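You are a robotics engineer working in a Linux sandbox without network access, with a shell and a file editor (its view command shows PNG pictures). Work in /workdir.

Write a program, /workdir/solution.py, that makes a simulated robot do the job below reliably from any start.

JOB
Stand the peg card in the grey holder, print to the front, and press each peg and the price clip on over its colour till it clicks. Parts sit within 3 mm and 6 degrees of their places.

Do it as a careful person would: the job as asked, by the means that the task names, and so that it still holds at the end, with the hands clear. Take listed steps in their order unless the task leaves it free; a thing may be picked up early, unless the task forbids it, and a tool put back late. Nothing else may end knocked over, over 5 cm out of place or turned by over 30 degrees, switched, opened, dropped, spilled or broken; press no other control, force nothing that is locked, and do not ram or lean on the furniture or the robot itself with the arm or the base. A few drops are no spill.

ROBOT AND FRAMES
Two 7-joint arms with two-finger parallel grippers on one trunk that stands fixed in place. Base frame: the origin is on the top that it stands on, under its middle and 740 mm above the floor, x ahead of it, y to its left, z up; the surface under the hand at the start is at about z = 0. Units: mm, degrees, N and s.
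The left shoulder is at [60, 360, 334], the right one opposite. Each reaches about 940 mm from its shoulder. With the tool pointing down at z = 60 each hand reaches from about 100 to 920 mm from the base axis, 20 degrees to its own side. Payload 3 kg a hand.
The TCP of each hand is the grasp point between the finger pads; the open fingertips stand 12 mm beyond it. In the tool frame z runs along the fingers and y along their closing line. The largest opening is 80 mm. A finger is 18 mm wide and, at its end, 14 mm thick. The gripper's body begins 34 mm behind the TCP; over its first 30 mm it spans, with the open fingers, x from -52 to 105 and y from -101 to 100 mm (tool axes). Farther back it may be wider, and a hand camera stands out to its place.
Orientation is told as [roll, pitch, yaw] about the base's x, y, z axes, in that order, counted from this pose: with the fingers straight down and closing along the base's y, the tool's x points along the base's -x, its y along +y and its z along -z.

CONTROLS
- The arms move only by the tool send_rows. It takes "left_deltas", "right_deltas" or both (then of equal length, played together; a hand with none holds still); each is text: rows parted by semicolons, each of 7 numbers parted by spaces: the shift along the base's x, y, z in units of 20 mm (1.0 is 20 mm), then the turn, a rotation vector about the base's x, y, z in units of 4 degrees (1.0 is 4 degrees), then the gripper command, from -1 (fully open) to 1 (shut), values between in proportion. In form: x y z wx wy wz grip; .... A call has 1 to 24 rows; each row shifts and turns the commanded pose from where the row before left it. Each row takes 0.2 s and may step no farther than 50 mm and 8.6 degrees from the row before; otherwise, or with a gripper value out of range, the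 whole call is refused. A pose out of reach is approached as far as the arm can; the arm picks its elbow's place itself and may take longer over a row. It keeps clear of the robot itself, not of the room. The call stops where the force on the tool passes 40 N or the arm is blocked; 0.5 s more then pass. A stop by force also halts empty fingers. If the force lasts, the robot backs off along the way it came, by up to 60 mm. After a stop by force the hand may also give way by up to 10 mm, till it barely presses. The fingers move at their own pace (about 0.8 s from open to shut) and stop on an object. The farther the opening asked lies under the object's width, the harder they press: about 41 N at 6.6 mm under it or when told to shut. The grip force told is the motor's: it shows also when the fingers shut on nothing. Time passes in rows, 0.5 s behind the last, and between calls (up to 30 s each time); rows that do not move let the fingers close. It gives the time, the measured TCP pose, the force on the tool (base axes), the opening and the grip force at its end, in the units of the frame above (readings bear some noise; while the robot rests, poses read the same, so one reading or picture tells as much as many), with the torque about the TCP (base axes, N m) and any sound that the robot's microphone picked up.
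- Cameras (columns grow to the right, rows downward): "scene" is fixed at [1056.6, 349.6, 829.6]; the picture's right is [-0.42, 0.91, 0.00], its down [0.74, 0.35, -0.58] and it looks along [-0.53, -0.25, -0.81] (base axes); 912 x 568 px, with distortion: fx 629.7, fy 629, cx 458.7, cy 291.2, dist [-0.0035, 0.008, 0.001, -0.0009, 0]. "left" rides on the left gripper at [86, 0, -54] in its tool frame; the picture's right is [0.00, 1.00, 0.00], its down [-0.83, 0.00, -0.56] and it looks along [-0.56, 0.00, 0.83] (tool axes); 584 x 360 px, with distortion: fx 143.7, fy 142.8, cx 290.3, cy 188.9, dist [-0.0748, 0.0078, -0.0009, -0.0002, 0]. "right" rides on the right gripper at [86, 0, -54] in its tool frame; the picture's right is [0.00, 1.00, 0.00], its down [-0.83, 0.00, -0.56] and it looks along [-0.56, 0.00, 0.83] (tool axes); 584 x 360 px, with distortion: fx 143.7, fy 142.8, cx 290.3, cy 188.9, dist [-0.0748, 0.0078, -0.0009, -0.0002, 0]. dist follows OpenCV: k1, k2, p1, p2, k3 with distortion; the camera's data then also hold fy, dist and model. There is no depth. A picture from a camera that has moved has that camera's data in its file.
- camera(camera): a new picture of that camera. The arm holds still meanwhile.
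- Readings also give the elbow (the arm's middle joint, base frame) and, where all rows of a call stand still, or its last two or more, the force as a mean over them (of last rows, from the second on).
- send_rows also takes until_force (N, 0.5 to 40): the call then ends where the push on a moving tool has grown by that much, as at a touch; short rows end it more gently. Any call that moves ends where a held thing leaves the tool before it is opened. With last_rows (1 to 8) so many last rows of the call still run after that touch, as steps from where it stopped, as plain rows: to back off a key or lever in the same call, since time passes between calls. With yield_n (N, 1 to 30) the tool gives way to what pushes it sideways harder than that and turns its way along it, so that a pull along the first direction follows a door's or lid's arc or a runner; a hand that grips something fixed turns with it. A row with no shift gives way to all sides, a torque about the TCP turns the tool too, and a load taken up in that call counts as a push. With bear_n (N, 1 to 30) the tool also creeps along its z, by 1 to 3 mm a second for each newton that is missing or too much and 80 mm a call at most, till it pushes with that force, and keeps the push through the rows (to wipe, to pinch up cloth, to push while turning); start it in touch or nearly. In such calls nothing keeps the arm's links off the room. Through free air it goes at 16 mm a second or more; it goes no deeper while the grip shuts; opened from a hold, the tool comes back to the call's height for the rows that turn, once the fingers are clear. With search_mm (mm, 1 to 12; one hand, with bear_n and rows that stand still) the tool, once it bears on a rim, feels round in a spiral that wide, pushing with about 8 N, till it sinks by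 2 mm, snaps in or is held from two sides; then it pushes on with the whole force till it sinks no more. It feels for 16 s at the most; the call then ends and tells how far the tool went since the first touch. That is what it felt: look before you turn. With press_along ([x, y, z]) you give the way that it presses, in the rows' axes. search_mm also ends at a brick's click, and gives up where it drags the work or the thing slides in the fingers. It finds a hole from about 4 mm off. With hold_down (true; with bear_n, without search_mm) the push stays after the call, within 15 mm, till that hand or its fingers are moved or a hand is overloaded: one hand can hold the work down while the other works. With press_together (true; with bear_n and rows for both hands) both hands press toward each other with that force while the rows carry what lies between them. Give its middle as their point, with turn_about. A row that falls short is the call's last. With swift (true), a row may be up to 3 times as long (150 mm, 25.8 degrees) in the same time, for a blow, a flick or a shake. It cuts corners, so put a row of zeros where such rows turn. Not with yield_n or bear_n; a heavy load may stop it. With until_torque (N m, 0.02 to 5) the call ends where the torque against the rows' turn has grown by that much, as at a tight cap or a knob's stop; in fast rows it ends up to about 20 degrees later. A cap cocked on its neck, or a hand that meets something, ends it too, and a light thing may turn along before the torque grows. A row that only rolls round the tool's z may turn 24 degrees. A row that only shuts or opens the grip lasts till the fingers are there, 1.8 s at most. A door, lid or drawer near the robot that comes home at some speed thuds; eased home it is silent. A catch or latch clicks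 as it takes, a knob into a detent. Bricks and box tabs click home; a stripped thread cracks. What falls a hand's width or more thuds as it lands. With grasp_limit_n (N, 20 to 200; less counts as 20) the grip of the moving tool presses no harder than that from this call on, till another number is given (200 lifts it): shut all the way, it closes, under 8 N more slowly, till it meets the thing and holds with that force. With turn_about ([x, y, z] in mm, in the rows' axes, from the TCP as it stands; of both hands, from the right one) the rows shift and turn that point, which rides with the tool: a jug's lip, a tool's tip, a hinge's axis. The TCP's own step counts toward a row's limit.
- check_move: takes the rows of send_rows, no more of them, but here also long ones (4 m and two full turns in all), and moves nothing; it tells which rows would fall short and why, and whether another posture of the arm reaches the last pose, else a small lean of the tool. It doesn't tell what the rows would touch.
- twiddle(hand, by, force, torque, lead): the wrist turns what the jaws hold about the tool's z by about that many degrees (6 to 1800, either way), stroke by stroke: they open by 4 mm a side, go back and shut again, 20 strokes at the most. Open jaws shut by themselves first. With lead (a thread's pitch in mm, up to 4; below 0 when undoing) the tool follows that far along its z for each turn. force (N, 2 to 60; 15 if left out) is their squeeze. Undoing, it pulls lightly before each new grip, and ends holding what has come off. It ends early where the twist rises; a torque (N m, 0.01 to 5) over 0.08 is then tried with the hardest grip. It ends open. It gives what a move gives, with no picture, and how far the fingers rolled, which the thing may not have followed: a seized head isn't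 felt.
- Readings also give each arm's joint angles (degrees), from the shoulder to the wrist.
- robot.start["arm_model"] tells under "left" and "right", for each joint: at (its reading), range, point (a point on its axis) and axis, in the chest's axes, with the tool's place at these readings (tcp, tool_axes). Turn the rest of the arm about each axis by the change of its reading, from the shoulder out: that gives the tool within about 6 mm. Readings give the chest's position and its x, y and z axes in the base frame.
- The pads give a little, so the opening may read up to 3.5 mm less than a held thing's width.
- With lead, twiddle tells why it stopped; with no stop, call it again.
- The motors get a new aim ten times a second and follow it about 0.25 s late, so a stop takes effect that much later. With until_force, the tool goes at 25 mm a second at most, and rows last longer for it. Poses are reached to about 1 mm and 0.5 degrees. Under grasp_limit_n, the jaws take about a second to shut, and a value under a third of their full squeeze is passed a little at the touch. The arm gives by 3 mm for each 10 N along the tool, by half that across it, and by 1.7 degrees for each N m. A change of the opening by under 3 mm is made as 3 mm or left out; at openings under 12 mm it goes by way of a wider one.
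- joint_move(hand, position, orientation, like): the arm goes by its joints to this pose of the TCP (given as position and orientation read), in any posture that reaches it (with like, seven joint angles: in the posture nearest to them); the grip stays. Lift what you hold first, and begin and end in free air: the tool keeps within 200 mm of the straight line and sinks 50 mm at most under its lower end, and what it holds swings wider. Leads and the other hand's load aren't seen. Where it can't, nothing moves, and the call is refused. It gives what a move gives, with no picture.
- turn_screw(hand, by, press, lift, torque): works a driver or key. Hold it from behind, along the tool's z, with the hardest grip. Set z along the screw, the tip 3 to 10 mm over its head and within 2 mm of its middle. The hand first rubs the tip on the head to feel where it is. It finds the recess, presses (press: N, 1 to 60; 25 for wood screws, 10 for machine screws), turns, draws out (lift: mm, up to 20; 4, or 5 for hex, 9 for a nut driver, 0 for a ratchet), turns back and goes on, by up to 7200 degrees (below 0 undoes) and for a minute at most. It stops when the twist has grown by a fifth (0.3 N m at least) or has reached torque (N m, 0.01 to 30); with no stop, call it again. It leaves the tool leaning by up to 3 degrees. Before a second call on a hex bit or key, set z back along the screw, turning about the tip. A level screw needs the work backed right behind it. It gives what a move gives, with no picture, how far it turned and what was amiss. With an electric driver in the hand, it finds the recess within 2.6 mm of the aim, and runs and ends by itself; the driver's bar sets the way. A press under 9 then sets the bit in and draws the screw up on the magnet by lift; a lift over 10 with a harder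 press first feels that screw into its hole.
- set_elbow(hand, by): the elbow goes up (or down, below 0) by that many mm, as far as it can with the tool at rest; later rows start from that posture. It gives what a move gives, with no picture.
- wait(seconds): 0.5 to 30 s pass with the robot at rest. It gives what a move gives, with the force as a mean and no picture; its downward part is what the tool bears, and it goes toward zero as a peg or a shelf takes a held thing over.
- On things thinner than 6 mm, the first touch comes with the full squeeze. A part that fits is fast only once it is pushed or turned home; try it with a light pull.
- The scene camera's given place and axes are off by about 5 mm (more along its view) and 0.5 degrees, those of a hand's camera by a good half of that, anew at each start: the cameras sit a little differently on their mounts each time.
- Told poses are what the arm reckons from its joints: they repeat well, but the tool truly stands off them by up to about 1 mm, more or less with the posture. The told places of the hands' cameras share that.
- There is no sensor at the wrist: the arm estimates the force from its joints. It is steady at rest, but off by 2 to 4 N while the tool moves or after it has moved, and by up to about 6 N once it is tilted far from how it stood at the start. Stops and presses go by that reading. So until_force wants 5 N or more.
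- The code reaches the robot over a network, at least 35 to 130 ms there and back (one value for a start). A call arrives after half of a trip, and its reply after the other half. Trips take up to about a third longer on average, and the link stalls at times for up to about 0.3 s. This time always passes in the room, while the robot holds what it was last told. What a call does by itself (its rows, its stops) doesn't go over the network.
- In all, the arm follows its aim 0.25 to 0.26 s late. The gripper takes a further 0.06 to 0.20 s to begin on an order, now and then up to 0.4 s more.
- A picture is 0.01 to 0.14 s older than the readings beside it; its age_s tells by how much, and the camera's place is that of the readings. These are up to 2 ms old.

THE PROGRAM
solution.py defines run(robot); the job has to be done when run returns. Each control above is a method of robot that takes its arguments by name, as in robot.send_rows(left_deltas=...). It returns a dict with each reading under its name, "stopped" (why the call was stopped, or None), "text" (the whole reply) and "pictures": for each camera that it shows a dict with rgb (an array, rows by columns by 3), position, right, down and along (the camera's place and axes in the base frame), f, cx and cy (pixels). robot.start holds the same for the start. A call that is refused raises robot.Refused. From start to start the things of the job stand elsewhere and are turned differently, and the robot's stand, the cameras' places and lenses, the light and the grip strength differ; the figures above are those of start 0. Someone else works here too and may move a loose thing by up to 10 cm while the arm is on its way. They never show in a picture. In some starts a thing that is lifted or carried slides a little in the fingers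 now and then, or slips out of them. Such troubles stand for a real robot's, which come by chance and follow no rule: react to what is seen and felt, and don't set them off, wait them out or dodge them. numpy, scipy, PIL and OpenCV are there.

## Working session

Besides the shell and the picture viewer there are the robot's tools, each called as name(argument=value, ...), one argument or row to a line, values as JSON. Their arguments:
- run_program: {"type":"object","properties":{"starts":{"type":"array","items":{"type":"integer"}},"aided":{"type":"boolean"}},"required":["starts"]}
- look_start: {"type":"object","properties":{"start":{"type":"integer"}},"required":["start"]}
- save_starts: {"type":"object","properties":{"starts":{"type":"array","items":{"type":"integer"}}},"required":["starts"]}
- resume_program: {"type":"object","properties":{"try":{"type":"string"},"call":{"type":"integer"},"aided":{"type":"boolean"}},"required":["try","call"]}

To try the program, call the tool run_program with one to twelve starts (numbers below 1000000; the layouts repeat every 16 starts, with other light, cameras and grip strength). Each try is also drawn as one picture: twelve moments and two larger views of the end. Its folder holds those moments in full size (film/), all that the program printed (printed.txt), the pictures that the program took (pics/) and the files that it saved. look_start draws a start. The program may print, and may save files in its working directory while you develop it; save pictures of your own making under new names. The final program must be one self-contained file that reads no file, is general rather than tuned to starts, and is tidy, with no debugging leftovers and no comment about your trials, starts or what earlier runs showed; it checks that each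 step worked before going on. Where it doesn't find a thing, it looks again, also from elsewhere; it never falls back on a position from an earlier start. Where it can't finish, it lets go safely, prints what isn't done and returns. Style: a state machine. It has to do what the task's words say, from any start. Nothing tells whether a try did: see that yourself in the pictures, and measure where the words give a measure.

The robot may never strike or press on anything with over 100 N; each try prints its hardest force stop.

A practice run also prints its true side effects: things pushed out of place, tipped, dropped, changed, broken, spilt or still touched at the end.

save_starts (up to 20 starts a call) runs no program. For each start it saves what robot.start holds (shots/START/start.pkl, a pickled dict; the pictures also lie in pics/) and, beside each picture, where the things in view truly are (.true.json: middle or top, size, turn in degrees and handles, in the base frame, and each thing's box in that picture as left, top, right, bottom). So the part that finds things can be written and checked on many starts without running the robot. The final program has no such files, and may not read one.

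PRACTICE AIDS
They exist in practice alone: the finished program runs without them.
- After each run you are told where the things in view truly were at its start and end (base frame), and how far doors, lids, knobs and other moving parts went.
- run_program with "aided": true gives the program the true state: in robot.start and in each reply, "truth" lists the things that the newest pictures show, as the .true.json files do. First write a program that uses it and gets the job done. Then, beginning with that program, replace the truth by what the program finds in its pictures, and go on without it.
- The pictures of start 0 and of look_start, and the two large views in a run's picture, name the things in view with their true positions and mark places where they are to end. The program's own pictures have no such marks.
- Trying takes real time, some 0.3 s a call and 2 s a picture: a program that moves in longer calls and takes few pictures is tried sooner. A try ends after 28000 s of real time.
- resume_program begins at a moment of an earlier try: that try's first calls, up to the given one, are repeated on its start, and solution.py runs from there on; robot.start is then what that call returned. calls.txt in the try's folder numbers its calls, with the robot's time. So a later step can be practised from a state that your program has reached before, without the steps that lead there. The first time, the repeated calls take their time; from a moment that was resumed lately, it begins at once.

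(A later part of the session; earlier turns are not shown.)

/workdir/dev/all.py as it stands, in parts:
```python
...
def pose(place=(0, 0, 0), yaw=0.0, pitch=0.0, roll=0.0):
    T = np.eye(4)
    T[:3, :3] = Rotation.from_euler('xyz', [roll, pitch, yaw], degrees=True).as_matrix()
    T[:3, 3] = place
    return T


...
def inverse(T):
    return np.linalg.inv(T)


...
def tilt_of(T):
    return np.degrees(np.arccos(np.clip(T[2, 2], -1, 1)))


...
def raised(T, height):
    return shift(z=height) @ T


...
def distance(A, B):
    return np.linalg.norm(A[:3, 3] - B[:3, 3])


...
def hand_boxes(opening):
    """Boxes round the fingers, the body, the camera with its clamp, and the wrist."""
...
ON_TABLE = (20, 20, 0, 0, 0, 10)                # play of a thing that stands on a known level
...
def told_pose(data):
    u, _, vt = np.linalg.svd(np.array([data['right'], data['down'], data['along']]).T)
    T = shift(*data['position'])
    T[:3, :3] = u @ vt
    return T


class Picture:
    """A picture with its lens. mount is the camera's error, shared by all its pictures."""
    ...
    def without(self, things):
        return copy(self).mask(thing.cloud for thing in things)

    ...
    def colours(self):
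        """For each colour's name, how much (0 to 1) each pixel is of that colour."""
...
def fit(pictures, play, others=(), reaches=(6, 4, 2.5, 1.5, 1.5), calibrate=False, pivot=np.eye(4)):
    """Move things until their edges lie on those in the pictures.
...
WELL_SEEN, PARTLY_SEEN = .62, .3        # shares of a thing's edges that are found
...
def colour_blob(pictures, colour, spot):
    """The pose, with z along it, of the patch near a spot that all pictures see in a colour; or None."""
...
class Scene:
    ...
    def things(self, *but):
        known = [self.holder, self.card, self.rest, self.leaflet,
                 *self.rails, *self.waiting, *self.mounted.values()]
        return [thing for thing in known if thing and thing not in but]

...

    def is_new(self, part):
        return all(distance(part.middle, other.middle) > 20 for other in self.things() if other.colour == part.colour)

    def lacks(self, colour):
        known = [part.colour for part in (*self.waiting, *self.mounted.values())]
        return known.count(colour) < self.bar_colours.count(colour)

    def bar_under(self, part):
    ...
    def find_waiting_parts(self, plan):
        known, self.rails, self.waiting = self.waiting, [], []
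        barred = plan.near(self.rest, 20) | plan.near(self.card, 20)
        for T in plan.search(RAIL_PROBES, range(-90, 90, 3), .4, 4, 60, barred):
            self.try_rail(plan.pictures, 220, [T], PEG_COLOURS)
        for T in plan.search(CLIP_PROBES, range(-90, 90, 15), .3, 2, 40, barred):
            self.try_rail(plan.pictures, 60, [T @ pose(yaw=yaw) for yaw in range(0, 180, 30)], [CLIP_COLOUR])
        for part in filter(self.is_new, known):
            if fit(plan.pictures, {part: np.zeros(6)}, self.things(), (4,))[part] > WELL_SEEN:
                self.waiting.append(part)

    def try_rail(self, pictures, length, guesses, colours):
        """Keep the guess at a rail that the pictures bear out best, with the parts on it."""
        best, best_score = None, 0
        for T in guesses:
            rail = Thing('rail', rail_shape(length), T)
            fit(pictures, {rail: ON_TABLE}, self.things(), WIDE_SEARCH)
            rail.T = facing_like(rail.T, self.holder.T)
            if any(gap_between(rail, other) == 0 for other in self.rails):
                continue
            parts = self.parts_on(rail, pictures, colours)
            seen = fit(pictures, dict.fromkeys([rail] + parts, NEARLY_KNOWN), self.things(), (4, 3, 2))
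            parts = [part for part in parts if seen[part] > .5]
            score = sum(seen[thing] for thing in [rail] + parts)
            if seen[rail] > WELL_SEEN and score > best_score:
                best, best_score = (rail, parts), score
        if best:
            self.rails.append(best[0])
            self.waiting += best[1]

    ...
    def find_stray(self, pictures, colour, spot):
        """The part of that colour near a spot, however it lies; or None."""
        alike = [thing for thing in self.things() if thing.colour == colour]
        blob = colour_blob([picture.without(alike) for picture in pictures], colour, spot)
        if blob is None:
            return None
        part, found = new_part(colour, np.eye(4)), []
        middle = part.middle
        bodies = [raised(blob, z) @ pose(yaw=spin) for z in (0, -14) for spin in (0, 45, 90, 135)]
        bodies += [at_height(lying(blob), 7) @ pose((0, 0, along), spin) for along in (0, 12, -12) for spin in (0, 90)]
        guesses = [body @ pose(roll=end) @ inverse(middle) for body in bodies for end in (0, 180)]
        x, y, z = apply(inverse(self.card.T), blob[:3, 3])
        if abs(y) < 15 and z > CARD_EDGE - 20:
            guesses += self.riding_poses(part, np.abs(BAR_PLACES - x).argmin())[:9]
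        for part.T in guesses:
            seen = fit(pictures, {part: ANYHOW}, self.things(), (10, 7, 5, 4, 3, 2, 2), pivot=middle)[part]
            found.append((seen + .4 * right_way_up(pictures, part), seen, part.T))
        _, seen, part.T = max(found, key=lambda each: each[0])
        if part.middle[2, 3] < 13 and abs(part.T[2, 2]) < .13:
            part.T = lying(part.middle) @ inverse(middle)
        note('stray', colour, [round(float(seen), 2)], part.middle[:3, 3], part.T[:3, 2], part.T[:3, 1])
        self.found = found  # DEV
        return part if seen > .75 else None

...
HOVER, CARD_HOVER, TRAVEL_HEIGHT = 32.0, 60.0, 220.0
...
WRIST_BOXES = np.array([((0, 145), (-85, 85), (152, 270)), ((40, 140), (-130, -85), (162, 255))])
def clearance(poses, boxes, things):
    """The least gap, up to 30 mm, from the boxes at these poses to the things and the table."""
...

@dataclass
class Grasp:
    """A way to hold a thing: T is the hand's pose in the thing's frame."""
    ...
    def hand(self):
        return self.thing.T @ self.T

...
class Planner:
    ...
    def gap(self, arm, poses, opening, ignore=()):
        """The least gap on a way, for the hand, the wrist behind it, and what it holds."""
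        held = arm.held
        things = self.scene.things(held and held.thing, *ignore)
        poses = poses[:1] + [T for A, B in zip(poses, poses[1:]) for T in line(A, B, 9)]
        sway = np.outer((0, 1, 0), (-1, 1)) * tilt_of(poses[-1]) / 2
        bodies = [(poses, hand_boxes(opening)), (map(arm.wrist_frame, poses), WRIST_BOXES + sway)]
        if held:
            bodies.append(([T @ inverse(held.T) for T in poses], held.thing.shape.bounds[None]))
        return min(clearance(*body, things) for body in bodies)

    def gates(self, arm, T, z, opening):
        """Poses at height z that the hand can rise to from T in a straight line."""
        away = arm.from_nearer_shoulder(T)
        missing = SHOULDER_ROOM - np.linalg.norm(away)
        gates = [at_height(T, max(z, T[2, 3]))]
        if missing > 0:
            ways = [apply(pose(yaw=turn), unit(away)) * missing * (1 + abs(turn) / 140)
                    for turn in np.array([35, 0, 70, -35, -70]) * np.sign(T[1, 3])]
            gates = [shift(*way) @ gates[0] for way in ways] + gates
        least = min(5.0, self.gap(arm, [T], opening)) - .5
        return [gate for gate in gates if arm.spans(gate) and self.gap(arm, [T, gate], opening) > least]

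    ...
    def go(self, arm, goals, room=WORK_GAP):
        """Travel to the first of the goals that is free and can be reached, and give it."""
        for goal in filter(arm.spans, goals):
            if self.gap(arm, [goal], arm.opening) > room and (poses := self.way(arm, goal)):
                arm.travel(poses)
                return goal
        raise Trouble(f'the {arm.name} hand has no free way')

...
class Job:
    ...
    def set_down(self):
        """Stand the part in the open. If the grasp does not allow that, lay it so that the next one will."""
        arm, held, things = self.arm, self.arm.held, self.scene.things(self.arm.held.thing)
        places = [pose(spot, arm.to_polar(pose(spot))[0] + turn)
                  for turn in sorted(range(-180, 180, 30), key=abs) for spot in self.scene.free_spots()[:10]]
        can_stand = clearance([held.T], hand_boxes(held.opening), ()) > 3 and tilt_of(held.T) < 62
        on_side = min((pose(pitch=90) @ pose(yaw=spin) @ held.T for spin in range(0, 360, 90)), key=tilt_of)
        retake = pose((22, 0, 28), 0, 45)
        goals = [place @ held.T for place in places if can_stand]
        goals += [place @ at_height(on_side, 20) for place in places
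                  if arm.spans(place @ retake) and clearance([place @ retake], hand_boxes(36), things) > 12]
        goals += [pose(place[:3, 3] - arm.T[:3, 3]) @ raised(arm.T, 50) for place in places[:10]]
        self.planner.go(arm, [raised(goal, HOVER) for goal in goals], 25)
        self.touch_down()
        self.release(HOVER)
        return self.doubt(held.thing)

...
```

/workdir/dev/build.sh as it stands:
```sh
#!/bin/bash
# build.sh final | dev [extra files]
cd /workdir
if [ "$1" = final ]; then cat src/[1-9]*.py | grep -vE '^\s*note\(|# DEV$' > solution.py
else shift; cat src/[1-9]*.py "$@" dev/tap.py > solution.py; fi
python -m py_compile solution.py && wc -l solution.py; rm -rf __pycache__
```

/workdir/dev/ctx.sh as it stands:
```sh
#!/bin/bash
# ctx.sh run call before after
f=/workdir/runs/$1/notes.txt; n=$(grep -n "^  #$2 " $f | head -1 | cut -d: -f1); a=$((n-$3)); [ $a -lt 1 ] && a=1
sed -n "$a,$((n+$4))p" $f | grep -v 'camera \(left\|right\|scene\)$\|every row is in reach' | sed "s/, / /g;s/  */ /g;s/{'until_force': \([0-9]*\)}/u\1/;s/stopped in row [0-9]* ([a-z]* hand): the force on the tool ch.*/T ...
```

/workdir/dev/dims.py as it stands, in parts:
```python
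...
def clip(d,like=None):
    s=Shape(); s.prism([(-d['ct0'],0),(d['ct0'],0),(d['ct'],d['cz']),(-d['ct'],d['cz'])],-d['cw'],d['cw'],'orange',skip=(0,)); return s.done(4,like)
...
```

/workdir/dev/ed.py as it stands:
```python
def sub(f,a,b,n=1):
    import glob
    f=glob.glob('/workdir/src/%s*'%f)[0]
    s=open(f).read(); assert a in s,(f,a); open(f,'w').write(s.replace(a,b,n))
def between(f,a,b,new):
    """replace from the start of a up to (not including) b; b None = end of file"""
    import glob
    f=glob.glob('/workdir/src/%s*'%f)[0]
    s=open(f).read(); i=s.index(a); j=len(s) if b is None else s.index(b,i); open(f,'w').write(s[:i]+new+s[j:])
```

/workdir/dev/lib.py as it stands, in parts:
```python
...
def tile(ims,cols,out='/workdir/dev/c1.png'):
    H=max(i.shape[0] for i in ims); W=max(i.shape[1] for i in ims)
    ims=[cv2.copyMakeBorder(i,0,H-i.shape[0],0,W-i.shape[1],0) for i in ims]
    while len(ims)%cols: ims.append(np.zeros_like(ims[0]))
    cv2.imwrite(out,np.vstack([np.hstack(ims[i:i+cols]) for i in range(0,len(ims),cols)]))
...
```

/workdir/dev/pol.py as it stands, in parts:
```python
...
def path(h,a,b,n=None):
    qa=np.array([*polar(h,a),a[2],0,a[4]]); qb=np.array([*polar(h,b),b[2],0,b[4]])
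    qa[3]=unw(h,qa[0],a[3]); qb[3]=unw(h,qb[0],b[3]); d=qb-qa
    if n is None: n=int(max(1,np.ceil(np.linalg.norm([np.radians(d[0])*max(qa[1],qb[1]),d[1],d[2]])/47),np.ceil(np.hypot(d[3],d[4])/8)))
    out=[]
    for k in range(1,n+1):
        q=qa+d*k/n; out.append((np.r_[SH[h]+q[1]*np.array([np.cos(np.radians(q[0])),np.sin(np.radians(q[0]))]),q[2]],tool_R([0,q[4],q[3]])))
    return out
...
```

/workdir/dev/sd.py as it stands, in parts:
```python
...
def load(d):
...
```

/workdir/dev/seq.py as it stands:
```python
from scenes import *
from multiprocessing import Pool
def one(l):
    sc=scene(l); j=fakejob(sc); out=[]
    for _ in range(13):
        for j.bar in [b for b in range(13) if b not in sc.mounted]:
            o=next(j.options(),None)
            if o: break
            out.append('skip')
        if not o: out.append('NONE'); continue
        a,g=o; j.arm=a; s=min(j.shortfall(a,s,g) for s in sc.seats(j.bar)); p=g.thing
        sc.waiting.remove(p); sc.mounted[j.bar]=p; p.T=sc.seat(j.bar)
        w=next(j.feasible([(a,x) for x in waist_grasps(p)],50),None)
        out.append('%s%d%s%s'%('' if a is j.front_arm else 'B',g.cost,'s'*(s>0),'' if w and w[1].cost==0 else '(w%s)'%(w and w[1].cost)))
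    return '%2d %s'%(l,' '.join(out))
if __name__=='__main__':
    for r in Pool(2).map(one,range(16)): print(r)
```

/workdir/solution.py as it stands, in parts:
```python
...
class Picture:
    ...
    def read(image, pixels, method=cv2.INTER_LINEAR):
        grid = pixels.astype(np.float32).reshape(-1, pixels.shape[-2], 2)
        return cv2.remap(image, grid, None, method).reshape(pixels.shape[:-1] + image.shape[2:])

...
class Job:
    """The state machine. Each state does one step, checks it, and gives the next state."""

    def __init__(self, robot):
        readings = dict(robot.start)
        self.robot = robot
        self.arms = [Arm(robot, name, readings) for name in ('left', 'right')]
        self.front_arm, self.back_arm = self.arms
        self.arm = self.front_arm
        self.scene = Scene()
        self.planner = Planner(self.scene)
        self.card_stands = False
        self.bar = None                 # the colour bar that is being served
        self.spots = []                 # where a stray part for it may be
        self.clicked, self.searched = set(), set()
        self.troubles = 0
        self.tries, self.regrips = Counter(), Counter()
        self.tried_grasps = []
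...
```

View /workdir/dev/c1.png

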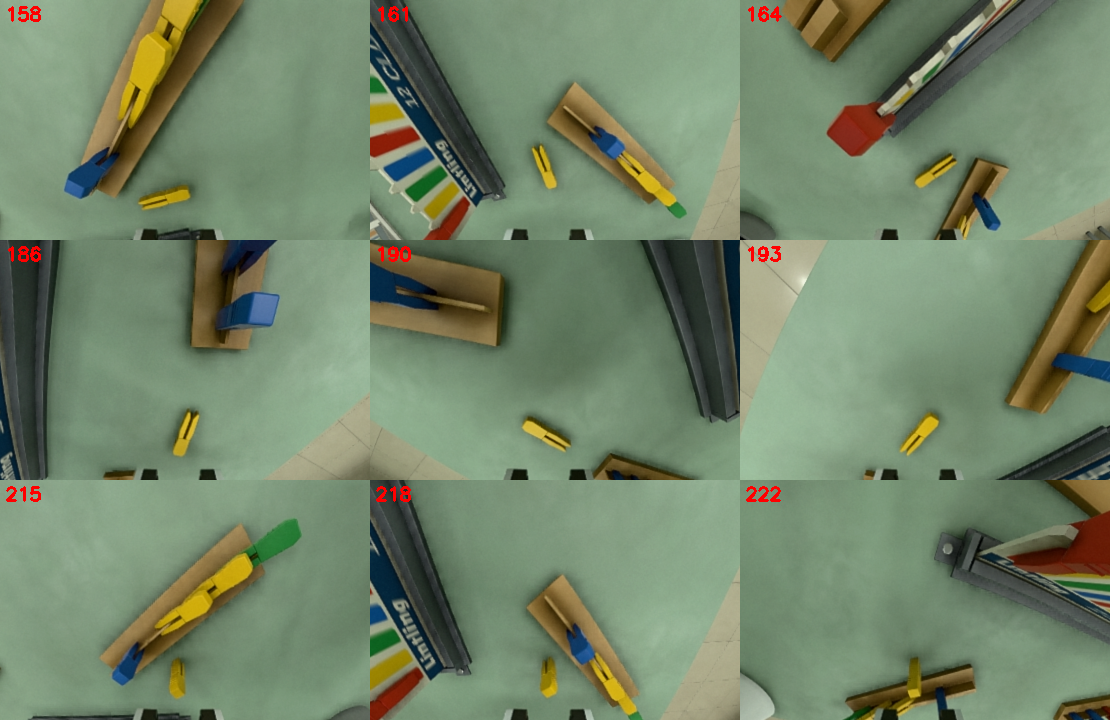

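```bash
cd /workdir/dev && python - <<'E'
from ed import *
sub('45','''        known, self.rails, self.waiting = self.waiting, [], []
''','''        """Find the rails with parts on them. Bare rails and loose parts are kept if they are still there."""
        known, self.rails, self.waiting = self.rails + self.waiting, [], []
''')
sub('45','''        for part in filter(self.is_new, known):
            if fit(plan.pictures, {part: np.zeros(6)}, self.things(), (4,))[part] > WELL_SEEN:
                self.waiting.append(part)
''','''        for thing in filter(self.is_new, known):
            play = np.zeros(6) if thing.colour else ON_TABLE
            if fit(plan.pictures, {thing: play}, self.things(), (10, 6, 4, 4))[thing] > WELL_SEEN:
                (self.waiting if thing.colour else self.rails).append(thing)
''')
sub('45',"if seen[rail] > WELL_SEEN and score > best_score:","if parts and seen[rail] > WELL_SEEN and score > best_score:")
sub('45','''    def is_new(self, part):
        return all(distance(part.middle, other.middle) > 20 for other in self.things() if other.colour == part.colour)
''','''    def alike(self, colour):
        return [thing for thing in self.things() if thing.colour == colour]

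    def is_new(self, thing):
        return all(distance(thing.middle, other.middle) > 20 for other in self.alike(thing.colour))
''')
sub('45','''        known = [part.colour for part in (*self.waiting, *self.mounted.values())]
        return known.count(colour) < self.bar_colours.count(colour)
''','''        return len(self.alike(colour)) < self.bar_colours.count(colour)
''')
sub('45','''        alike = [thing for thing in self.things() if thing.colour == colour]
        blob = colour_blob([picture.without(alike) for''','''        blob = colour_blob([picture.without(self.alike(colour)) for''')
sub('60','''@dataclass
class Grasp:''','''def hand_clearance(arm, poses, opening, things):
    """The same for a hand and the wrist behind it, whose place is the less certain the more the hand leans."""
    sway = np.outer((0, 1, 0), (-1, 1)) * tilt_of(poses[-1]) / 2
    return min(clearance(poses, hand_boxes(opening), things),
               clearance(map(arm.wrist_frame, poses), WRIST_BOXES + sway, things))


@dataclass
class Grasp:''')
between('60','''        sway = np.outer((0, 1, 0), (-1, 1)) * tilt_of(poses[-1]) / 2
        bodies''','    def gates(','''        gaps = [hand_clearance(arm, poses, opening, things)]
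        if held:
            gaps.append(clearance(poses @ inverse(held.T), held.thing.shape.bounds[None], things))
        return min(gaps)

''')
sub('70','''        self.planner.go(arm, [raised(goal, HOVER) for goal in goals], 25)
''','''        free = (goal for goal in goals if hand_clearance(arm, [goal], held.opening, things) > 2)
        self.planner.go(arm, (raised(goal, HOVER) for goal in free), 20)
''')
E
OMP_NUM_THREADS=1 timeout 280 python seq.py > seq_b.txt; diff seq_a.txt seq_b.txt | cut -c1-200; cat seq_b.txt; OMP_NUM_THREADS=1 OPENBLAS_NUM_THREADS=1 timeout 280 python sv.py | tr '|' '\n' | grep -c "BAD\|TROUBLE"; ./ctx.sh 029_start55 544 9 9 200
```

```text
 0 18 0 B0 B0 B0 0 0 0 0 10 32 0 B10
 1 0 18 0 0 0 25 0 10 0 B0 B0 10 B18
 2 0 B0 B0 B0 B10 B0 0 0 70s 18 39 70s 0
 3 0 0 0 56 10 B32 B0 70s 10 70s 10 70s 18
 4 0 18 0 0 0 B0 B0 B0 B0 B0 10 0 0
 5 0 0 0 0 0 18 0 0 0 32 25 0 0
 6 0 0 0 0 0 10 0 39 0 32 25 70s 0
 7 0 18 0 0 0 10 0 0 0 B0 B0 B0 0
 8 0 25 0 18 10 B0 B0 B70s 46 32 0 70s 18
 9 0 10 0 0 0 18 0 0 0 B0 B0 B0 B0
10 0 0 0 0 10 10 18 0 70s 25 18 B10 B0
11 0 0 0 0 0 70s 0 0 10 skip B10 B80s 56 0
12 0 32 0 0 0 18 0 0 70s B10 B0 B53 B0
13 0 10 0 0 0 0 0 0 10 0 25 0 B0
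14 10 0 B0 B0 B0 0 18 0 10 0 0 0 0
15 0 0 0 0 0 25 0 0 0 10 18 0 18
0
stray green [0.99] [ 406.98 -101.75 6.06] [1. 0.06 0. ] [-0.06 1. 0. ]
STATE pick_up 10
 #539 t678 r [407.7 -107.9 73.6] [0.1 -6.0 93.1] F [-0.3 0.0 0.1] w 79.9 0.0 
 #540 t678 r [407.5 -108.6 47.2] [0.1 -6.0 93.2] F [-0.7 -0.8 0.1] w 79.9 0.0 
loose [ -9.42 -6. 33.95 -66.34 -73.68 73.68] 550.8310931746369
 #541 t680 r [407.7 -106.9 39.2] [0.1 -6.0 93.2] F [0.4 -0.3 -0.4] w 79.9 0.0 
 #542 t681 r [407.2 -107.9 16.6] [0.0 -6.0 93.2] F [-0.1 -0.3 -0.5] w 79.9 0.0 u9 
 #543 t682 r [407.1 -108.0 16.7] [0.0 -6.0 93.2] F [-0.2 -0.5 -0.3] w 67.3 25.7 
 #544 t684 r [406.7 -108.0 62.7] [0.1 -5.9 93.2] F [0.6 -0.8 -0.6] w 67.3 25.9 
STATE set_down 10
TROUBLE the right hand has no free way
STATE recover 10
 #546 t695 r [406.8 -107.8 98.8] [0.0 -6.0 93.2] F [0.7 -0.6 -0.1] w 67.3 25.8 
STATE set_down 10
 #548 t698 r [464.5 -279.3 51.2] [-0.1 -6.0 102.2] F [0.4 -0.5 0.6] w 67.3 25.7 
 #549 t701 r [464.9 -279.1 16.9] [-0.2 -6.0 102.2] F [-0.9 -0.7 0.9] w 67.3 26.8 u6 
```

```bash
cd /workdir/dev && python - <<'E'
from ed import *
sub('70','''    """The state machine. Each state does one step, checks it, and gives the next state."""
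''','''    """The state machine. Each state does one step, checks it, and gives the next state.

    The card:        begin, survey, take_card, carry_card (regrip_card), stand_card, check_card
    Each part:       take_part, slide_on, press_on (regrip)
    At the end:      inspect
    After a trouble: recover
    A missing part:  search, examine, pick_up, set_down
    """
''')
E
cd .. && cp -r src dev/src_v6 && dev/build.sh final && awk 'length>120{print FNR": "length}' solution.py; python - <<'E'
import ast,re,collections
src=open('/workdir/solution.py').read(); t=ast.parse(src)
words=collections.Counter(re.findall(r'\w+',src))
for n in ast.walk(t):
    names=[]
    if isinstance(n,(ast.FunctionDef,ast.ClassDef)): names=[n.name]
    if isinstance(n,ast.alias): names=[n.asname or n.name]
    if isinstance(n,ast.Name) and isinstance(n.ctx,ast.Store): names=[n.id]
    if isinstance(n,ast.Attribute) and isinstance(n.ctx,ast.Store): names=[n.attr]
    for x in names:
        if words[x]<2: print('unused',x)
    if isinstance(n,ast.FunctionDef):
        st={m.id for m in ast.walk(n) if isinstance(m,ast.Name) and isinstance(m.ctx,ast.Store)}|{a.arg for a in n.args.args}
        ld={m.id for m in ast.walk(n) if isinstance(m,ast.Name) and isinstance(m.ctx,ast.Load)}
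        if st-ld-{'_','self'}: print(n.name,st-ld-{'_','self'})
E
grep -n -i -E "note|DEV\b|truth|open\(|pickle|debug|trial" solution.py
```

```text
1803 solution.py
```

run_program(
  starts=[6400,6401,6402,6403,6404,6405,6406,6407],
)

```text
start 6400: the program ran to its end; ended at 570 s after 474 calls; force stops 0; side effects: none; picture: runs/030_start6400/film.png
truly, at the start (base frame, mm): peg card middle [466.0, -31.0, 65.0], turned 173.0 degrees; red peg middle [685.0, 178.0, 46.0], turned -168.0 degrees; yellow peg middle [861.0, 216.0, 46.0], turned -168.0 degrees; green peg middle [203.0, 229.0, 46.0], turned 172.0 degrees; blue peg middle [274.0, 219.0, 46.0], turned 172.0 degrees; red peg middle [167.0, 234.0, 46.0], turned 172.0 degrees; yellow peg middle [756.0, 193.0, 46.0], turned -168.0 degrees; green peg middle [826.0, 208.0, 46.0], turned -168.0 degrees; blue peg middle [310.0, 214.0, 46.0], turned 172.0 degrees; red peg middle [238.0, 224.0, 46.0], turned 172.0 degrees; yellow peg middle [791.0, 200.0, 46.0], turned -168.0 degrees; green peg middle [132.0, 239.0, 46.0], turned 172.0 degrees; blue peg middle [720.0, 185.0, 46.0], turned -168.0 degrees; price clip middle [312.0, 114.0, 38.0], turned -174.0 degrees; leaflet middle [474.0, -225.0, 133.0], turned 169.0 degrees; card rest middle [466.0, -31.0, 14.0], turned 173.0 degrees
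truly, at the end (base frame, mm): peg card middle [499.0, 50.0, 63.0], turned 180.0 degrees; red peg middle [548.0, 50.0, 109.0], turned 180.0 degrees; yellow peg middle [443.0, 50.0, 109.0], turned 180.0 degrees; green peg middle [507.0, 50.0, 109.0], turned -180.0 degrees; blue peg middle [486.0, 50.0, 109.0], turned 180.0 degrees; red peg middle [465.0, 50.0, 109.0], turned 179.0 degrees; yellow peg middle [612.0, 50.0, 109.0], turned 180.0 degrees; green peg middle [590.0, 50.0, 109.0], turned 180.0 degrees; blue peg middle [569.0, 50.0, 109.0], turned -180.0 degrees; red peg middle [632.0, 50.0, 109.0], turned 180.0 degrees; yellow peg middle [528.0, 50.0, 109.0], turned 180.0 degrees; green peg middle [423.0, 50.0, 109.0], turned 180.0 degrees; blue peg middle [401.0, 50.0, 110.0], turned -180.0 degrees; price clip middle [371.0, 50.0, 117.0], turned 180.0 degrees; leaflet middle [474.0, -225.0, 133.0], turned 169.0 degrees

start 6401: the program ran to its end; ended at 848 s after 631 calls; force stops 0; side effects: none; picture: runs/030_start6401/film.png
truly, at the start (base frame, mm): peg card middle [526.0, 59.0, 65.0], turned 5.0 degrees; red peg middle [288.0, -172.0, 46.0], turned 5.0 degrees; yellow peg middle [109.0, -187.0, 46.0], turned 5.0 degrees; green peg middle [732.0, -201.0, 46.0], turned -26.0 degrees; blue peg middle [667.0, -169.0, 46.0], turned -26.0 degrees; red peg middle [764.0, -217.0, 46.0], turned -26.0 degrees; yellow peg middle [216.0, -178.0, 46.0], turned 5.0 degrees; green peg middle [145.0, -184.0, 46.0], turned 5.0 degrees; blue peg middle [635.0, -153.0, 46.0], turned -26.0 degrees; red peg middle [700.0, -185.0, 46.0], turned -26.0 degrees; yellow peg middle [181.0, -181.0, 46.0], turned 5.0 degrees; green peg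 middle [796.0, -233.0, 46.0], turned -26.0 degrees; blue peg middle [252.0, -175.0, 46.0], turned 5.0 degrees; price clip middle [826.0, 38.0, 38.0], turned 4.0 degrees; leaflet middle [575.0, 235.0, 133.0], turned -7.0 degrees; card rest middle [526.0, 59.0, 14.0], turned 5.0 degrees
truly, at the end (base frame, mm): peg card middle [500.0, -50.0, 63.0], turned 0.0 degrees; red peg middle [367.0, -50.0, 109.0], turned 0.0 degrees; yellow peg middle [555.0, -50.0, 109.0], turned 0.0 degrees; green peg middle [408.0, -50.0, 109.0], turned 0.0 degrees; blue peg middle [429.0, -50.0, 109.0], turned 1.0 degrees; red peg middle [534.0, -50.0, 109.0], turned 0.0 degrees; yellow peg middle [387.0, -50.0, 109.0], turned 0.0 degrees; green peg middle [576.0, -50.0, 109.0], turned 0.0 degrees; blue peg middle [597.0, -50.0, 109.0], turned 0.0 degrees; red peg middle [450.0, -50.0, 109.0], turned 0.0 degrees; yellow peg middle [471.0, -50.0, 109.0], turned 0.0 degrees; green peg middle [492.0, -50.0, 109.0], turned 1.0 degrees; blue peg middle [513.0, -50.0, 109.0], turned 0.0 degrees; price clip middle [631.0, -280.0, 26.0], turned 128.0 degrees; leaflet middle [575.0, 235.0, 133.0], turned -7.0 degrees
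examine: no orange part is in sight
examine: no orange part is in sight
slide_on: the right hand did not arrive: stopped in row 22 (right hand): the held thing left the tool; the commanded pose is now the measured one
examine: no orange part is in sight
Not done: no orange part sits clicked and straight over bar 13.

start 6402: the program ran to its end; ended at 564 s after 506 calls; force stops 0; side effects: none; picture: runs/030_start6402/film.png
truly, at the start (base frame, mm): peg card middle [482.0, -21.0, 65.0], turned 0.0 degrees; red peg middle [339.0, -255.0, 46.0], turned 28.0 degrees; yellow peg middle [181.0, -341.0, 46.0], turned 28.0 degrees; green peg middle [618.0, -201.0, 46.0], turned 5.0 degrees; blue peg middle [547.0, -207.0, 46.0], turned 5.0 degrees; red peg middle [654.0, -197.0, 46.0], turned 5.0 degrees; yellow peg middle [276.0, -289.0, 46.0], turned 28.0 degrees; green peg middle [212.0, -324.0, 46.0], turned 28.0 degrees; blue peg middle [511.0, -211.0, 46.0], turned 5.0 degrees; red peg middle [582.0, -204.0, 46.0], turned 5.0 degrees; yellow peg middle [244.0, -307.0, 46.0], turned 28.0 degrees; green peg middle [690.0, -194.0, 46.0], turned 5.0 degrees; blue peg middle [307.0, -272.0, 46.0], turned 28.0 degrees; price clip middle [706.0, -105.0, 38.0], turned 26.0 degrees; card rest middle [482.0, -21.0, 14.0], turned 0.0 degrees; leaflet middle [508.0, 187.0, 133.0], turned 10.0 degrees
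truly, at the end (base frame, mm): peg card middle [450.0, -100.0, 63.0], turned 0.0 degrees; red peg middle [316.0, -100.0, 109.0], turned 0.0 degrees; yellow peg middle [504.0, -100.0, 109.0], turned 0.0 degrees; green peg middle [525.0, -100.0, 109.0], turned 0.0 degrees; blue peg middle [547.0, -100.0, 109.0], turned 0.0 degrees; red peg middle [400.0, -100.0, 109.0], turned 0.0 degrees; yellow peg middle [421.0, -100.0, 109.0], turned 0.0 degrees; green peg middle [442.0, -100.0, 109.0], turned 0.0 degrees; blue peg middle [379.0, -100.0, 109.0], turned 0.0 degrees; red peg middle [484.0, -100.0, 109.0], turned -180.0 degrees; yellow peg middle [337.0, -100.0, 109.0], turned 0.0 degrees; green peg middle [358.0, -100.0, 109.0], turned 0.0 degrees; blue peg middle [463.0, -100.0, 109.0], turned 0.0 degrees; price clip middle [578.0, -100.0, 117.0], turned 0.0 degrees; leaflet middle [508.0, 187.0, 133.0], turned 10.0 degrees

start 6403: the program ran to its end; ended at 547 s after 463 calls; force stops 0; side effects: none; picture: runs/030_start6403/film.png
truly, at the start (base frame, mm): peg card middle [466.0, -2.0, 65.0], turned 10.0 degrees; red peg middle [481.0, -215.0, 46.0], turned -9.0 degrees; yellow peg middle [303.0, -187.0, 46.0], turned -9.0 degrees; green peg middle [774.0, -192.0, 46.0], turned 5.0 degrees; blue peg middle [702.0, -199.0, 46.0], turned 5.0 degrees; red peg middle [810.0, -189.0, 46.0], turned 5.0 degrees; yellow peg middle [410.0, -204.0, 46.0], turned -9.0 degrees; green peg middle [338.0, -192.0, 46.0], turned -9.0 degrees; blue peg middle [666.0, -202.0, 46.0], turned 5.0 degrees; red peg middle [738.0, -196.0, 46.0], turned 5.0 degrees; yellow peg middle [374.0, -198.0, 46.0], turned -9.0 degrees; green peg middle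 [846.0, -186.0, 46.0], turned 5.0 degrees; blue peg middle [445.0, -209.0, 46.0], turned -9.0 degrees; price clip middle [812.0, -3.0, 38.0], turned 32.0 degrees; leaflet middle [517.0, 276.0, 133.0], turned 20.0 degrees; card rest middle [466.0, -2.0, 14.0], turned 10.0 degrees
truly, at the end (base frame, mm): peg card middle [550.0, -100.0, 63.0], turned 0.0 degrees; red peg middle [501.0, -100.0, 109.0], turned 0.0 degrees; yellow peg middle [438.0, -100.0, 109.0], turned 0.0 degrees; green peg middle [543.0, -100.0, 109.0], turned 0.0 degrees; blue peg middle [564.0, -100.0, 109.0], turned 180.0 degrees; red peg middle [417.0, -100.0, 109.0], turned 0.0 degrees; yellow peg middle [605.0, -100.0, 109.0], turned 0.0 degrees; green peg middle [459.0, -100.0, 109.0], turned 0.0 degrees; blue peg middle [648.0, -100.0, 109.0], turned 0.0 degrees; red peg middle [585.0, -100.0, 109.0], turned 0.0 degrees; yellow peg middle [522.0, -100.0, 109.0], turned 0.0 degrees; green peg middle [626.0, -100.0, 109.0], turned 0.0 degrees; blue peg middle [480.0, -100.0, 109.0], turned 0.0 degrees; price clip middle [678.0, -100.0, 117.0], turned 0.0 degrees; leaflet middle [517.0, 276.0, 133.0], turned 20.0 degrees

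start 6404: the program ran to its end; ended at 498 s after 419 calls; force stops 0; side effects: none; picture: runs/030_start6404/film.png
truly, at the start (base frame, mm): peg card middle [569.0, 49.0, 65.0], turned 2.0 degrees; red peg middle [268.0, -222.0, 46.0], turned -37.0 degrees; yellow peg middle [126.0, -112.0, 46.0], turned -37.0 degrees; green peg middle [768.0, -185.0, 46.0], turned 29.0 degrees; blue peg middle [705.0, -220.0, 46.0], turned 29.0 degrees; red peg middle [800.0, -168.0, 46.0], turned 29.0 degrees; yellow peg middle [211.0, -178.0, 46.0], turned -37.0 degrees; green peg middle [154.0, -134.0, 46.0], turned -37.0 degrees; blue peg middle [673.0, -237.0, 46.0], turned 29.0 degrees; red peg middle [736.0, -202.0, 46.0], turned 29.0 degrees; yellow peg middle [183.0, -156.0, 46.0], turned -37.0 degrees; green peg middle [831.0, -150.0, 46.0], turned 29.0 degrees; blue peg middle [240.0, -200.0, 46.0], turned -37.0 degrees; price clip middle [732.0, -13.0, 38.0], turned -19.0 degrees; leaflet middle [583.0, 253.0, 133.0], turned -12.0 degrees; card rest middle [569.0, 49.0, 14.0], turned 2.0 degrees
truly, at the end (base frame, mm): peg card middle [501.0, -50.0, 63.0], turned 0.0 degrees; red peg middle [534.0, -50.0, 109.0], turned 0.0 degrees; yellow peg middle [387.0, -50.0, 109.0], turned 0.0 degrees; green peg middle [408.0, -50.0, 109.0], turned 0.0 degrees; blue peg middle [429.0, -50.0, 109.0], turned 0.0 degrees; red peg middle [450.0, -50.0, 109.0], turned 0.0 degrees; yellow peg middle [472.0, -50.0, 109.0], turned 0.0 degrees; green peg middle [493.0, -50.0, 109.0], turned 0.0 degrees; blue peg middle [598.0, -50.0, 109.0], turned 0.0 degrees; red peg middle [367.0, -50.0, 109.0], turned -1.0 degrees; yellow peg middle [555.0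, -50.0, 110.0], turned 0.0 degrees; green peg middle [577.0, -50.0, 109.0], turned 0.0 degrees; blue peg middle [513.0, -50.0, 109.0], turned 0.0 degrees; price clip middle [629.0, -50.0, 117.0], turned 0.0 degrees; leaflet middle [583.0, 253.0, 133.0], turned -12.0 degrees

start 6405: the program ran to its end; ended at 477 s after 414 calls; force stops 0; side effects: none; picture: runs/030_start6405/film.png
truly, at the start (base frame, mm): peg card middle [577.0, 29.0, 65.0], turned 6.0 degrees; red peg middle [382.0, -250.0, 46.0], turned -12.0 degrees; yellow peg middle [206.0, -211.0, 46.0], turned -12.0 degrees; green peg middle [712.0, -263.0, 46.0], turned -21.0 degrees; blue peg middle [645.0, -237.0, 46.0], turned -21.0 degrees; red peg middle [746.0, -276.0, 46.0], turned -21.0 degrees; yellow peg middle [311.0, -234.0, 46.0], turned -12.0 degrees; green peg middle [241.0, -219.0, 46.0], turned -12.0 degrees; blue peg middle [612.0, -224.0, 46.0], turned -21.0 degrees; red peg middle [679.0, -250.0, 46.0], turned -21.0 degrees; yellow peg middle [276.0, -227.0, 46.0], turned -12.0 degrees; green peg middle [780.0, -289.0, 46.0], turned -21.0 degrees; blue peg middle [346.0, -242.0, 46.0], turned -12.0 degrees; price clip middle [732.0, -129.0, 38.0], turned -28.0 degrees; leaflet middle [536.0, 201.0, 133.0], turned 2.0 degrees; card rest middle [577.0, 29.0, 14.0], turned 6.0 degrees
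truly, at the end (base frame, mm): peg card middle [500.0, -50.0, 63.0], turned 0.0 degrees; red peg middle [451.0, -50.0, 109.0], turned 0.0 degrees; yellow peg middle [555.0, -50.0, 109.0], turned 0.0 degrees; green peg middle [409.0, -50.0, 109.0], turned -1.0 degrees; blue peg middle [597.0, -50.0, 109.0], turned 0.0 degrees; red peg middle [534.0, -50.0, 109.0], turned 0.0 degrees; yellow peg middle [388.0, -50.0, 109.0], turned 0.0 degrees; green peg middle [576.0, -50.0, 109.0], turned 0.0 degrees; blue peg middle [429.0, -50.0, 109.0], turned 0.0 degrees; red peg middle [368.0, -50.0, 110.0], turned 0.0 degrees; yellow peg middle [471.0, -50.0, 109.0], turned 0.0 degrees; green peg middle [492.0, -50.0, 109.0], turned 0.0 degrees; blue peg middle [513.0, -50.0, 109.0], turned 0.0 degrees; price clip middle [628.0, -50.0, 117.0], turned 0.0 degrees; leaflet middle [536.0, 201.0, 133.0], turned 2.0 degrees

start 6406: the program ran to its end; ended at 509 s after 429 calls; force stops 0; side effects: none; picture: runs/030_start6406/film.png
truly, at the start (base frame, mm): peg card middle [476.0, 40.0, 65.0], turned 1.0 degrees; red peg middle [402.0, -269.0, 46.0], turned -4.0 degrees; green peg middle [709.0, -145.0, 46.0], turned -11.0 degrees; blue peg middle [639.0, -131.0, 46.0], turned -11.0 degrees; red peg middle [745.0, -152.0, 46.0], turned -11.0 degrees; yellow peg middle [330.0, -264.0, 46.0], turned -4.0 degrees; green peg middle [258.0, -258.0, 46.0], turned -4.0 degrees; blue peg middle [603.0, -124.0, 46.0], turned -11.0 degrees; red peg middle [674.0, -138.0, 46.0], turned -11.0 degrees; yellow peg middle [294.0, -261.0, 46.0], turned -4.0 degrees; green peg middle [780.0, -159.0, 46.0], turned -11.0 degrees; blue peg middle [366.0,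 -266.0, 46.0], turned -4.0 degrees; price clip middle [754.0, 18.0, 38.0], turned -10.0 degrees; clip rail middle [754.0, 18.0, 15.0], turned -10.0 degrees; leaflet middle [545.0, 321.0, 133.0], turned -1.0 degrees; card rest middle [476.0, 40.0, 14.0], turned 1.0 degrees
truly, at the end (base frame, mm): peg card middle [500.0, -50.0, 63.0], turned 0.0 degrees; red peg middle [366.0, -50.0, 109.0], turned 0.0 degrees; yellow peg middle [554.0, -50.0, 109.0], turned 0.0 degrees; green peg middle [408.0, -50.0, 109.0], turned 0.0 degrees; blue peg middle [512.0, -50.0, 109.0], turned 1.0 degrees; red peg middle [533.0, -50.0, 109.0], turned 0.0 degrees; yellow peg middle [387.0, -50.0, 109.0], turned 0.0 degrees; green peg middle [575.0, -50.0, 109.0], turned 0.0 degrees; blue peg middle [597.0, -50.0, 109.0], turned 0.0 degrees; red peg middle [450.0, -50.0, 109.0], turned 0.0 degrees; yellow peg middle [470.0, -50.0, 109.0], turned 0.0 degrees; green peg middle [492.0, -50.0, 109.0], turned 0.0 degrees; blue peg middle [429.0, -50.0, 109.0], turned 0.0 degrees; price clip middle [628.0, -50.0, 117.0], turned 0.0 degrees; leaflet middle [545.0, 321.0, 133.0], turned -1.0 degrees

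start 6407: the program ran to its end; ended at 479 s after 407 calls; force stops 0; side effects: none; picture: runs/030_start6407/film.png
truly, at the start (base frame, mm): peg card middle [587.0, 38.0, 65.0], turned 1.0 degrees; red peg middle [310.0, -135.0, 46.0], turned 22.0 degrees; yellow peg middle [143.0, -203.0, 46.0], turned 22.0 degrees; green peg middle [690.0, -196.0, 46.0], turned 6.0 degrees; blue peg middle [618.0, -204.0, 46.0], turned 6.0 degrees; red peg middle [726.0, -192.0, 46.0], turned 6.0 degrees; yellow peg middle [243.0, -162.0, 46.0], turned 22.0 degrees; green peg middle [176.0, -189.0, 46.0], turned 22.0 degrees; blue peg middle [582.0, -208.0, 46.0], turned 6.0 degrees; red peg middle [654.0, -200.0, 46.0], turned 6.0 degrees; yellow peg middle [209.0, -176.0, 46.0], turned 22.0 degrees; green peg middle [761.0, -188.0, 46.0], turned 6.0 degrees; blue peg middle [276.0, -149.0, 46.0], turned 22.0 degrees; price clip middle [755.0, -96.0, 38.0], turned -7.0 degrees; leaflet middle [508.0, 210.0, 133.0], turned -8.0 degrees; card rest middle [587.0, 38.0, 14.0], turned 1.0 degrees
truly, at the end (base frame, mm): peg card middle [500.0, -50.0, 63.0], turned 0.0 degrees; red peg middle [450.0, -50.0, 109.0], turned 0.0 degrees; yellow peg middle [555.0, -50.0, 109.0], turned 0.0 degrees; green peg middle [409.0, -50.0, 109.0], turned 0.0 degrees; blue peg middle [597.0, -50.0, 109.0], turned 0.0 degrees; red peg middle [366.0, -50.0, 109.0], turned 0.0 degrees; yellow peg middle [471.0, -50.0, 109.0], turned 0.0 degrees; green peg middle [576.0, -50.0, 109.0], turned 0.0 degrees; blue peg middle [513.0, -50.0, 109.0], turned 0.0 degrees; red peg middle [534.0, -50.0, 109.0], turned 0.0 degrees; yellow peg middle [387.0, -50.0, 109.0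], turned -1.0 degrees; green peg middle [492.0, -50.0, 109.0], turned 0.0 degrees; blue peg middle [429.0, -50.0, 109.0], turned 0.0 degrees; price clip middle [628.0, -50.0, 117.0], turned 0.0 degrees; leaflet middle [508.0, 210.0, 133.0], turned -8.0 degrees
```

```bash
cd /workdir && ls runs/030_start6401 runs/030_start6401/pics | head -30; ls runs/030_start6401/pics | wc -l; cat runs/030_start6401/pics/$(ls runs/030_start6401/pics | grep json | sed -n 9p) | head -c 700; echo; grep -n camera runs/030_start6401/calls.txt | head -12; sed -n 20,22p runs/030_start6401/calls.txt | cut -c1-300
```

```text
runs/030_start6401:
calls.txt
film
film.png
pics
printed.txt
solution.py

runs/030_start6401/pics:
000_left.json
000_left.png
000_right.json
000_right.png
000_scene.json
000_scene.png
003_left.json
003_left.png
006_left.json
006_left.png
008_right.json
008_right.png
010_right.json
010_right.png
017_right.json
017_right.png
021_right.json
021_right.png
024_right.json
024_right.png
028_right.json
214
{"position": [399.9, -276.8, 364.3], "right": [-1.0, 0.0011, 0.006], "down": [0.0043, 0.8283, 0.5603], "along": [-0.0044, 0.5603, -0.8283], "f": 143.7, "cx": 290.3, "cy": 188.9, "fy": 142.8, "dist": [-0.0748, 0.0078, -0.0009, -0.0002, 0], "model": "radial", "age_s": 0.032}
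3:3 4.2 s camera
5:5 5.4 s camera
7:7 6.9 s camera
9:9 8.3 s camera
15:15 14.8 s camera
18:18 18.5 s camera
21:21 20.9 s camera
24:24 24.6 s camera
29:29 42.0 s camera
34:34 48.0 s camera
36:36 49.1 s camera
38:38 50.2 s camera
20 20.9 s send_rows
21 20.9 s camera
22 21.0 s check_move
```

View /workdir/runs/030_start6401/film.png

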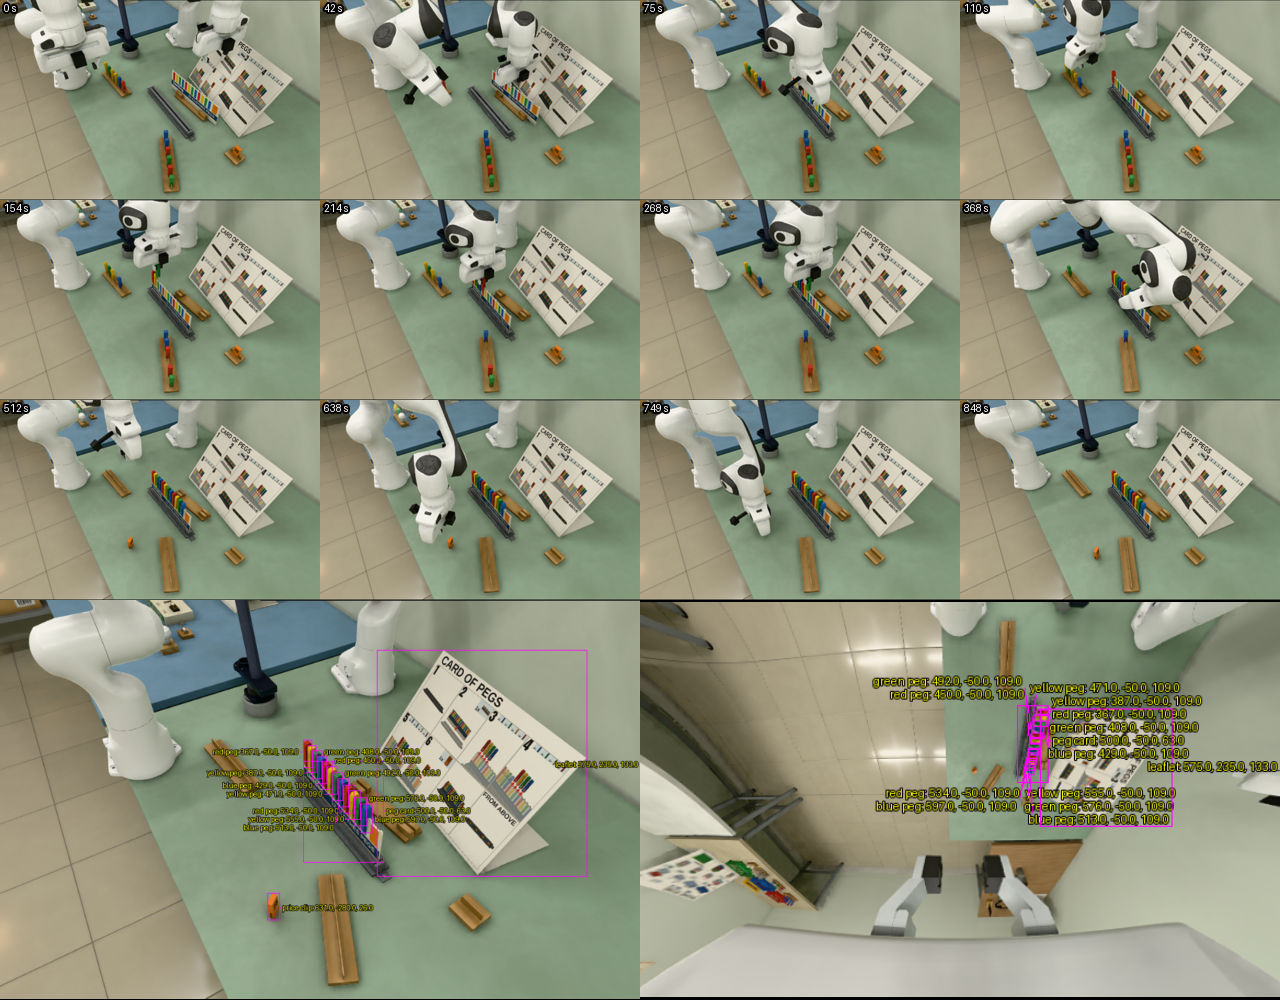

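```bash
cd /workdir/dev && cat > fp.py <<'E'
"""pictures of a run without the tap"""
from lib import *
CAM=np.eye(4)
def folder(run):
    out={}
    for f in sorted(glob.glob('/workdir/runs/%s/pics/*.json'%run)):
        n,cam=os.path.basename(f)[:-5].split('_')
        if cam=='scene' or int(n)==0: continue
        d=json.load(open(f)); d['rgb']=cv2.imread(f[:-5]+'.png')[...,::-1].copy()
        d0=json.load(open('/workdir/start0/pics/000_left.json')); rel=inverse(told_pose(d0))@pose((570.8,393.1,313.4))
        p=Picture(d,np.zeros(6),told_pose(d)@rel,32); p.cam=cam; out[int(n)]=p
    return out
E
cat > u8.py <<'E'
from fp import *
P=folder('030_start6401')
print(' '.join('%d%s(%d,%d,%d)'%(n,p.cam[0],*p.hand[:3,3]) for n,p in list(P.items())[36:]))
E
python u8.py
```

```text
259r(796,-232,103) 266r(492,-50,198) 286r(251,-176,103) 293r(512,-50,197) 311r(765,-217,104) 319r(533,-50,198) 351r(109,-187,112) 358r(554,-50,206) 381l(144,-184,103) 389l(576,-50,197) 412r(634,-153,105) 420r(597,-50,198) 455r(594,-265,116) 459r(567,-265,116) 462r(565,-294,116) 469r(294,-150,310) 473r(415,-190,311) 476r(634,-151,310) 479r(746,-130,310) 483r(294,-149,310) 486r(414,-191,310) 490r(635,-150,310) 493r(745,-130,310) 496r(610,9,310) 499r(390,8,310) 502r(590,-268,99) 506r(563,-267,98) 509r(561,-295,98) 517r(308,-150,311) 520r(430,-190,310) 523r(650,-150,309) 526r(760,-129,311) 531r(309,-149,311) 534r(430,-191,310) 537r(650,-150,309) 540r(760,-130,311) 543r(611,8,311) 546r(390,8,310) 549r(588,-268,119) 553r(558,-267,121) 557r(557,-295,120) 560r(578,-281,76) 575r(323,-149,311) 579r(444,-191,310) 582r(665,-150,310) 585r(765,-133,311) 589r(324,-149,311) 592r(444,-190,311) 595r(664,-151,310) 598r(765,-133,311) 601r(610,9,310) 604r(390,9,310) 608r(471,-129,138) 611r(494,-146,99) 614r(511,-123,138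) 629r(474,-285,103) 632r(467,-257,102) 636r(438,-264,104) 651r(640,-261,116) 654r(611,-269,116) 657r(619,-296,116) 664r(339,-150,310) 667r(460,-190,310) 670r(679,-151,310) 673r(767,-138,311) 677r(410,-80,205) 680r(500,-82,205) 683r(590,-80,205)
```

```bash
cd /workdir/dev && cat > u8.py <<'E'
from fp import *
P=folder('030_start6401'); ims=[]
for n in (455,459,462,502,506,509,549,553,557,651,654,657):
    p=P[n]; a=np.ascontiguousarray(p.rgb[100:260,200:390,::-1]).clip(0,255).astype(np.uint8)
    ims+=[cv2.putText(a,str(n),(3,14),0,.5,(0,0,255),1),cv2.cvtColor((p.colours['orange'][100:260,200:390]*255).astype(np.uint8),cv2.COLOR_GRAY2BGR)]
tile(ims,6)
E
python u8.py
```

```text
(no output)
```

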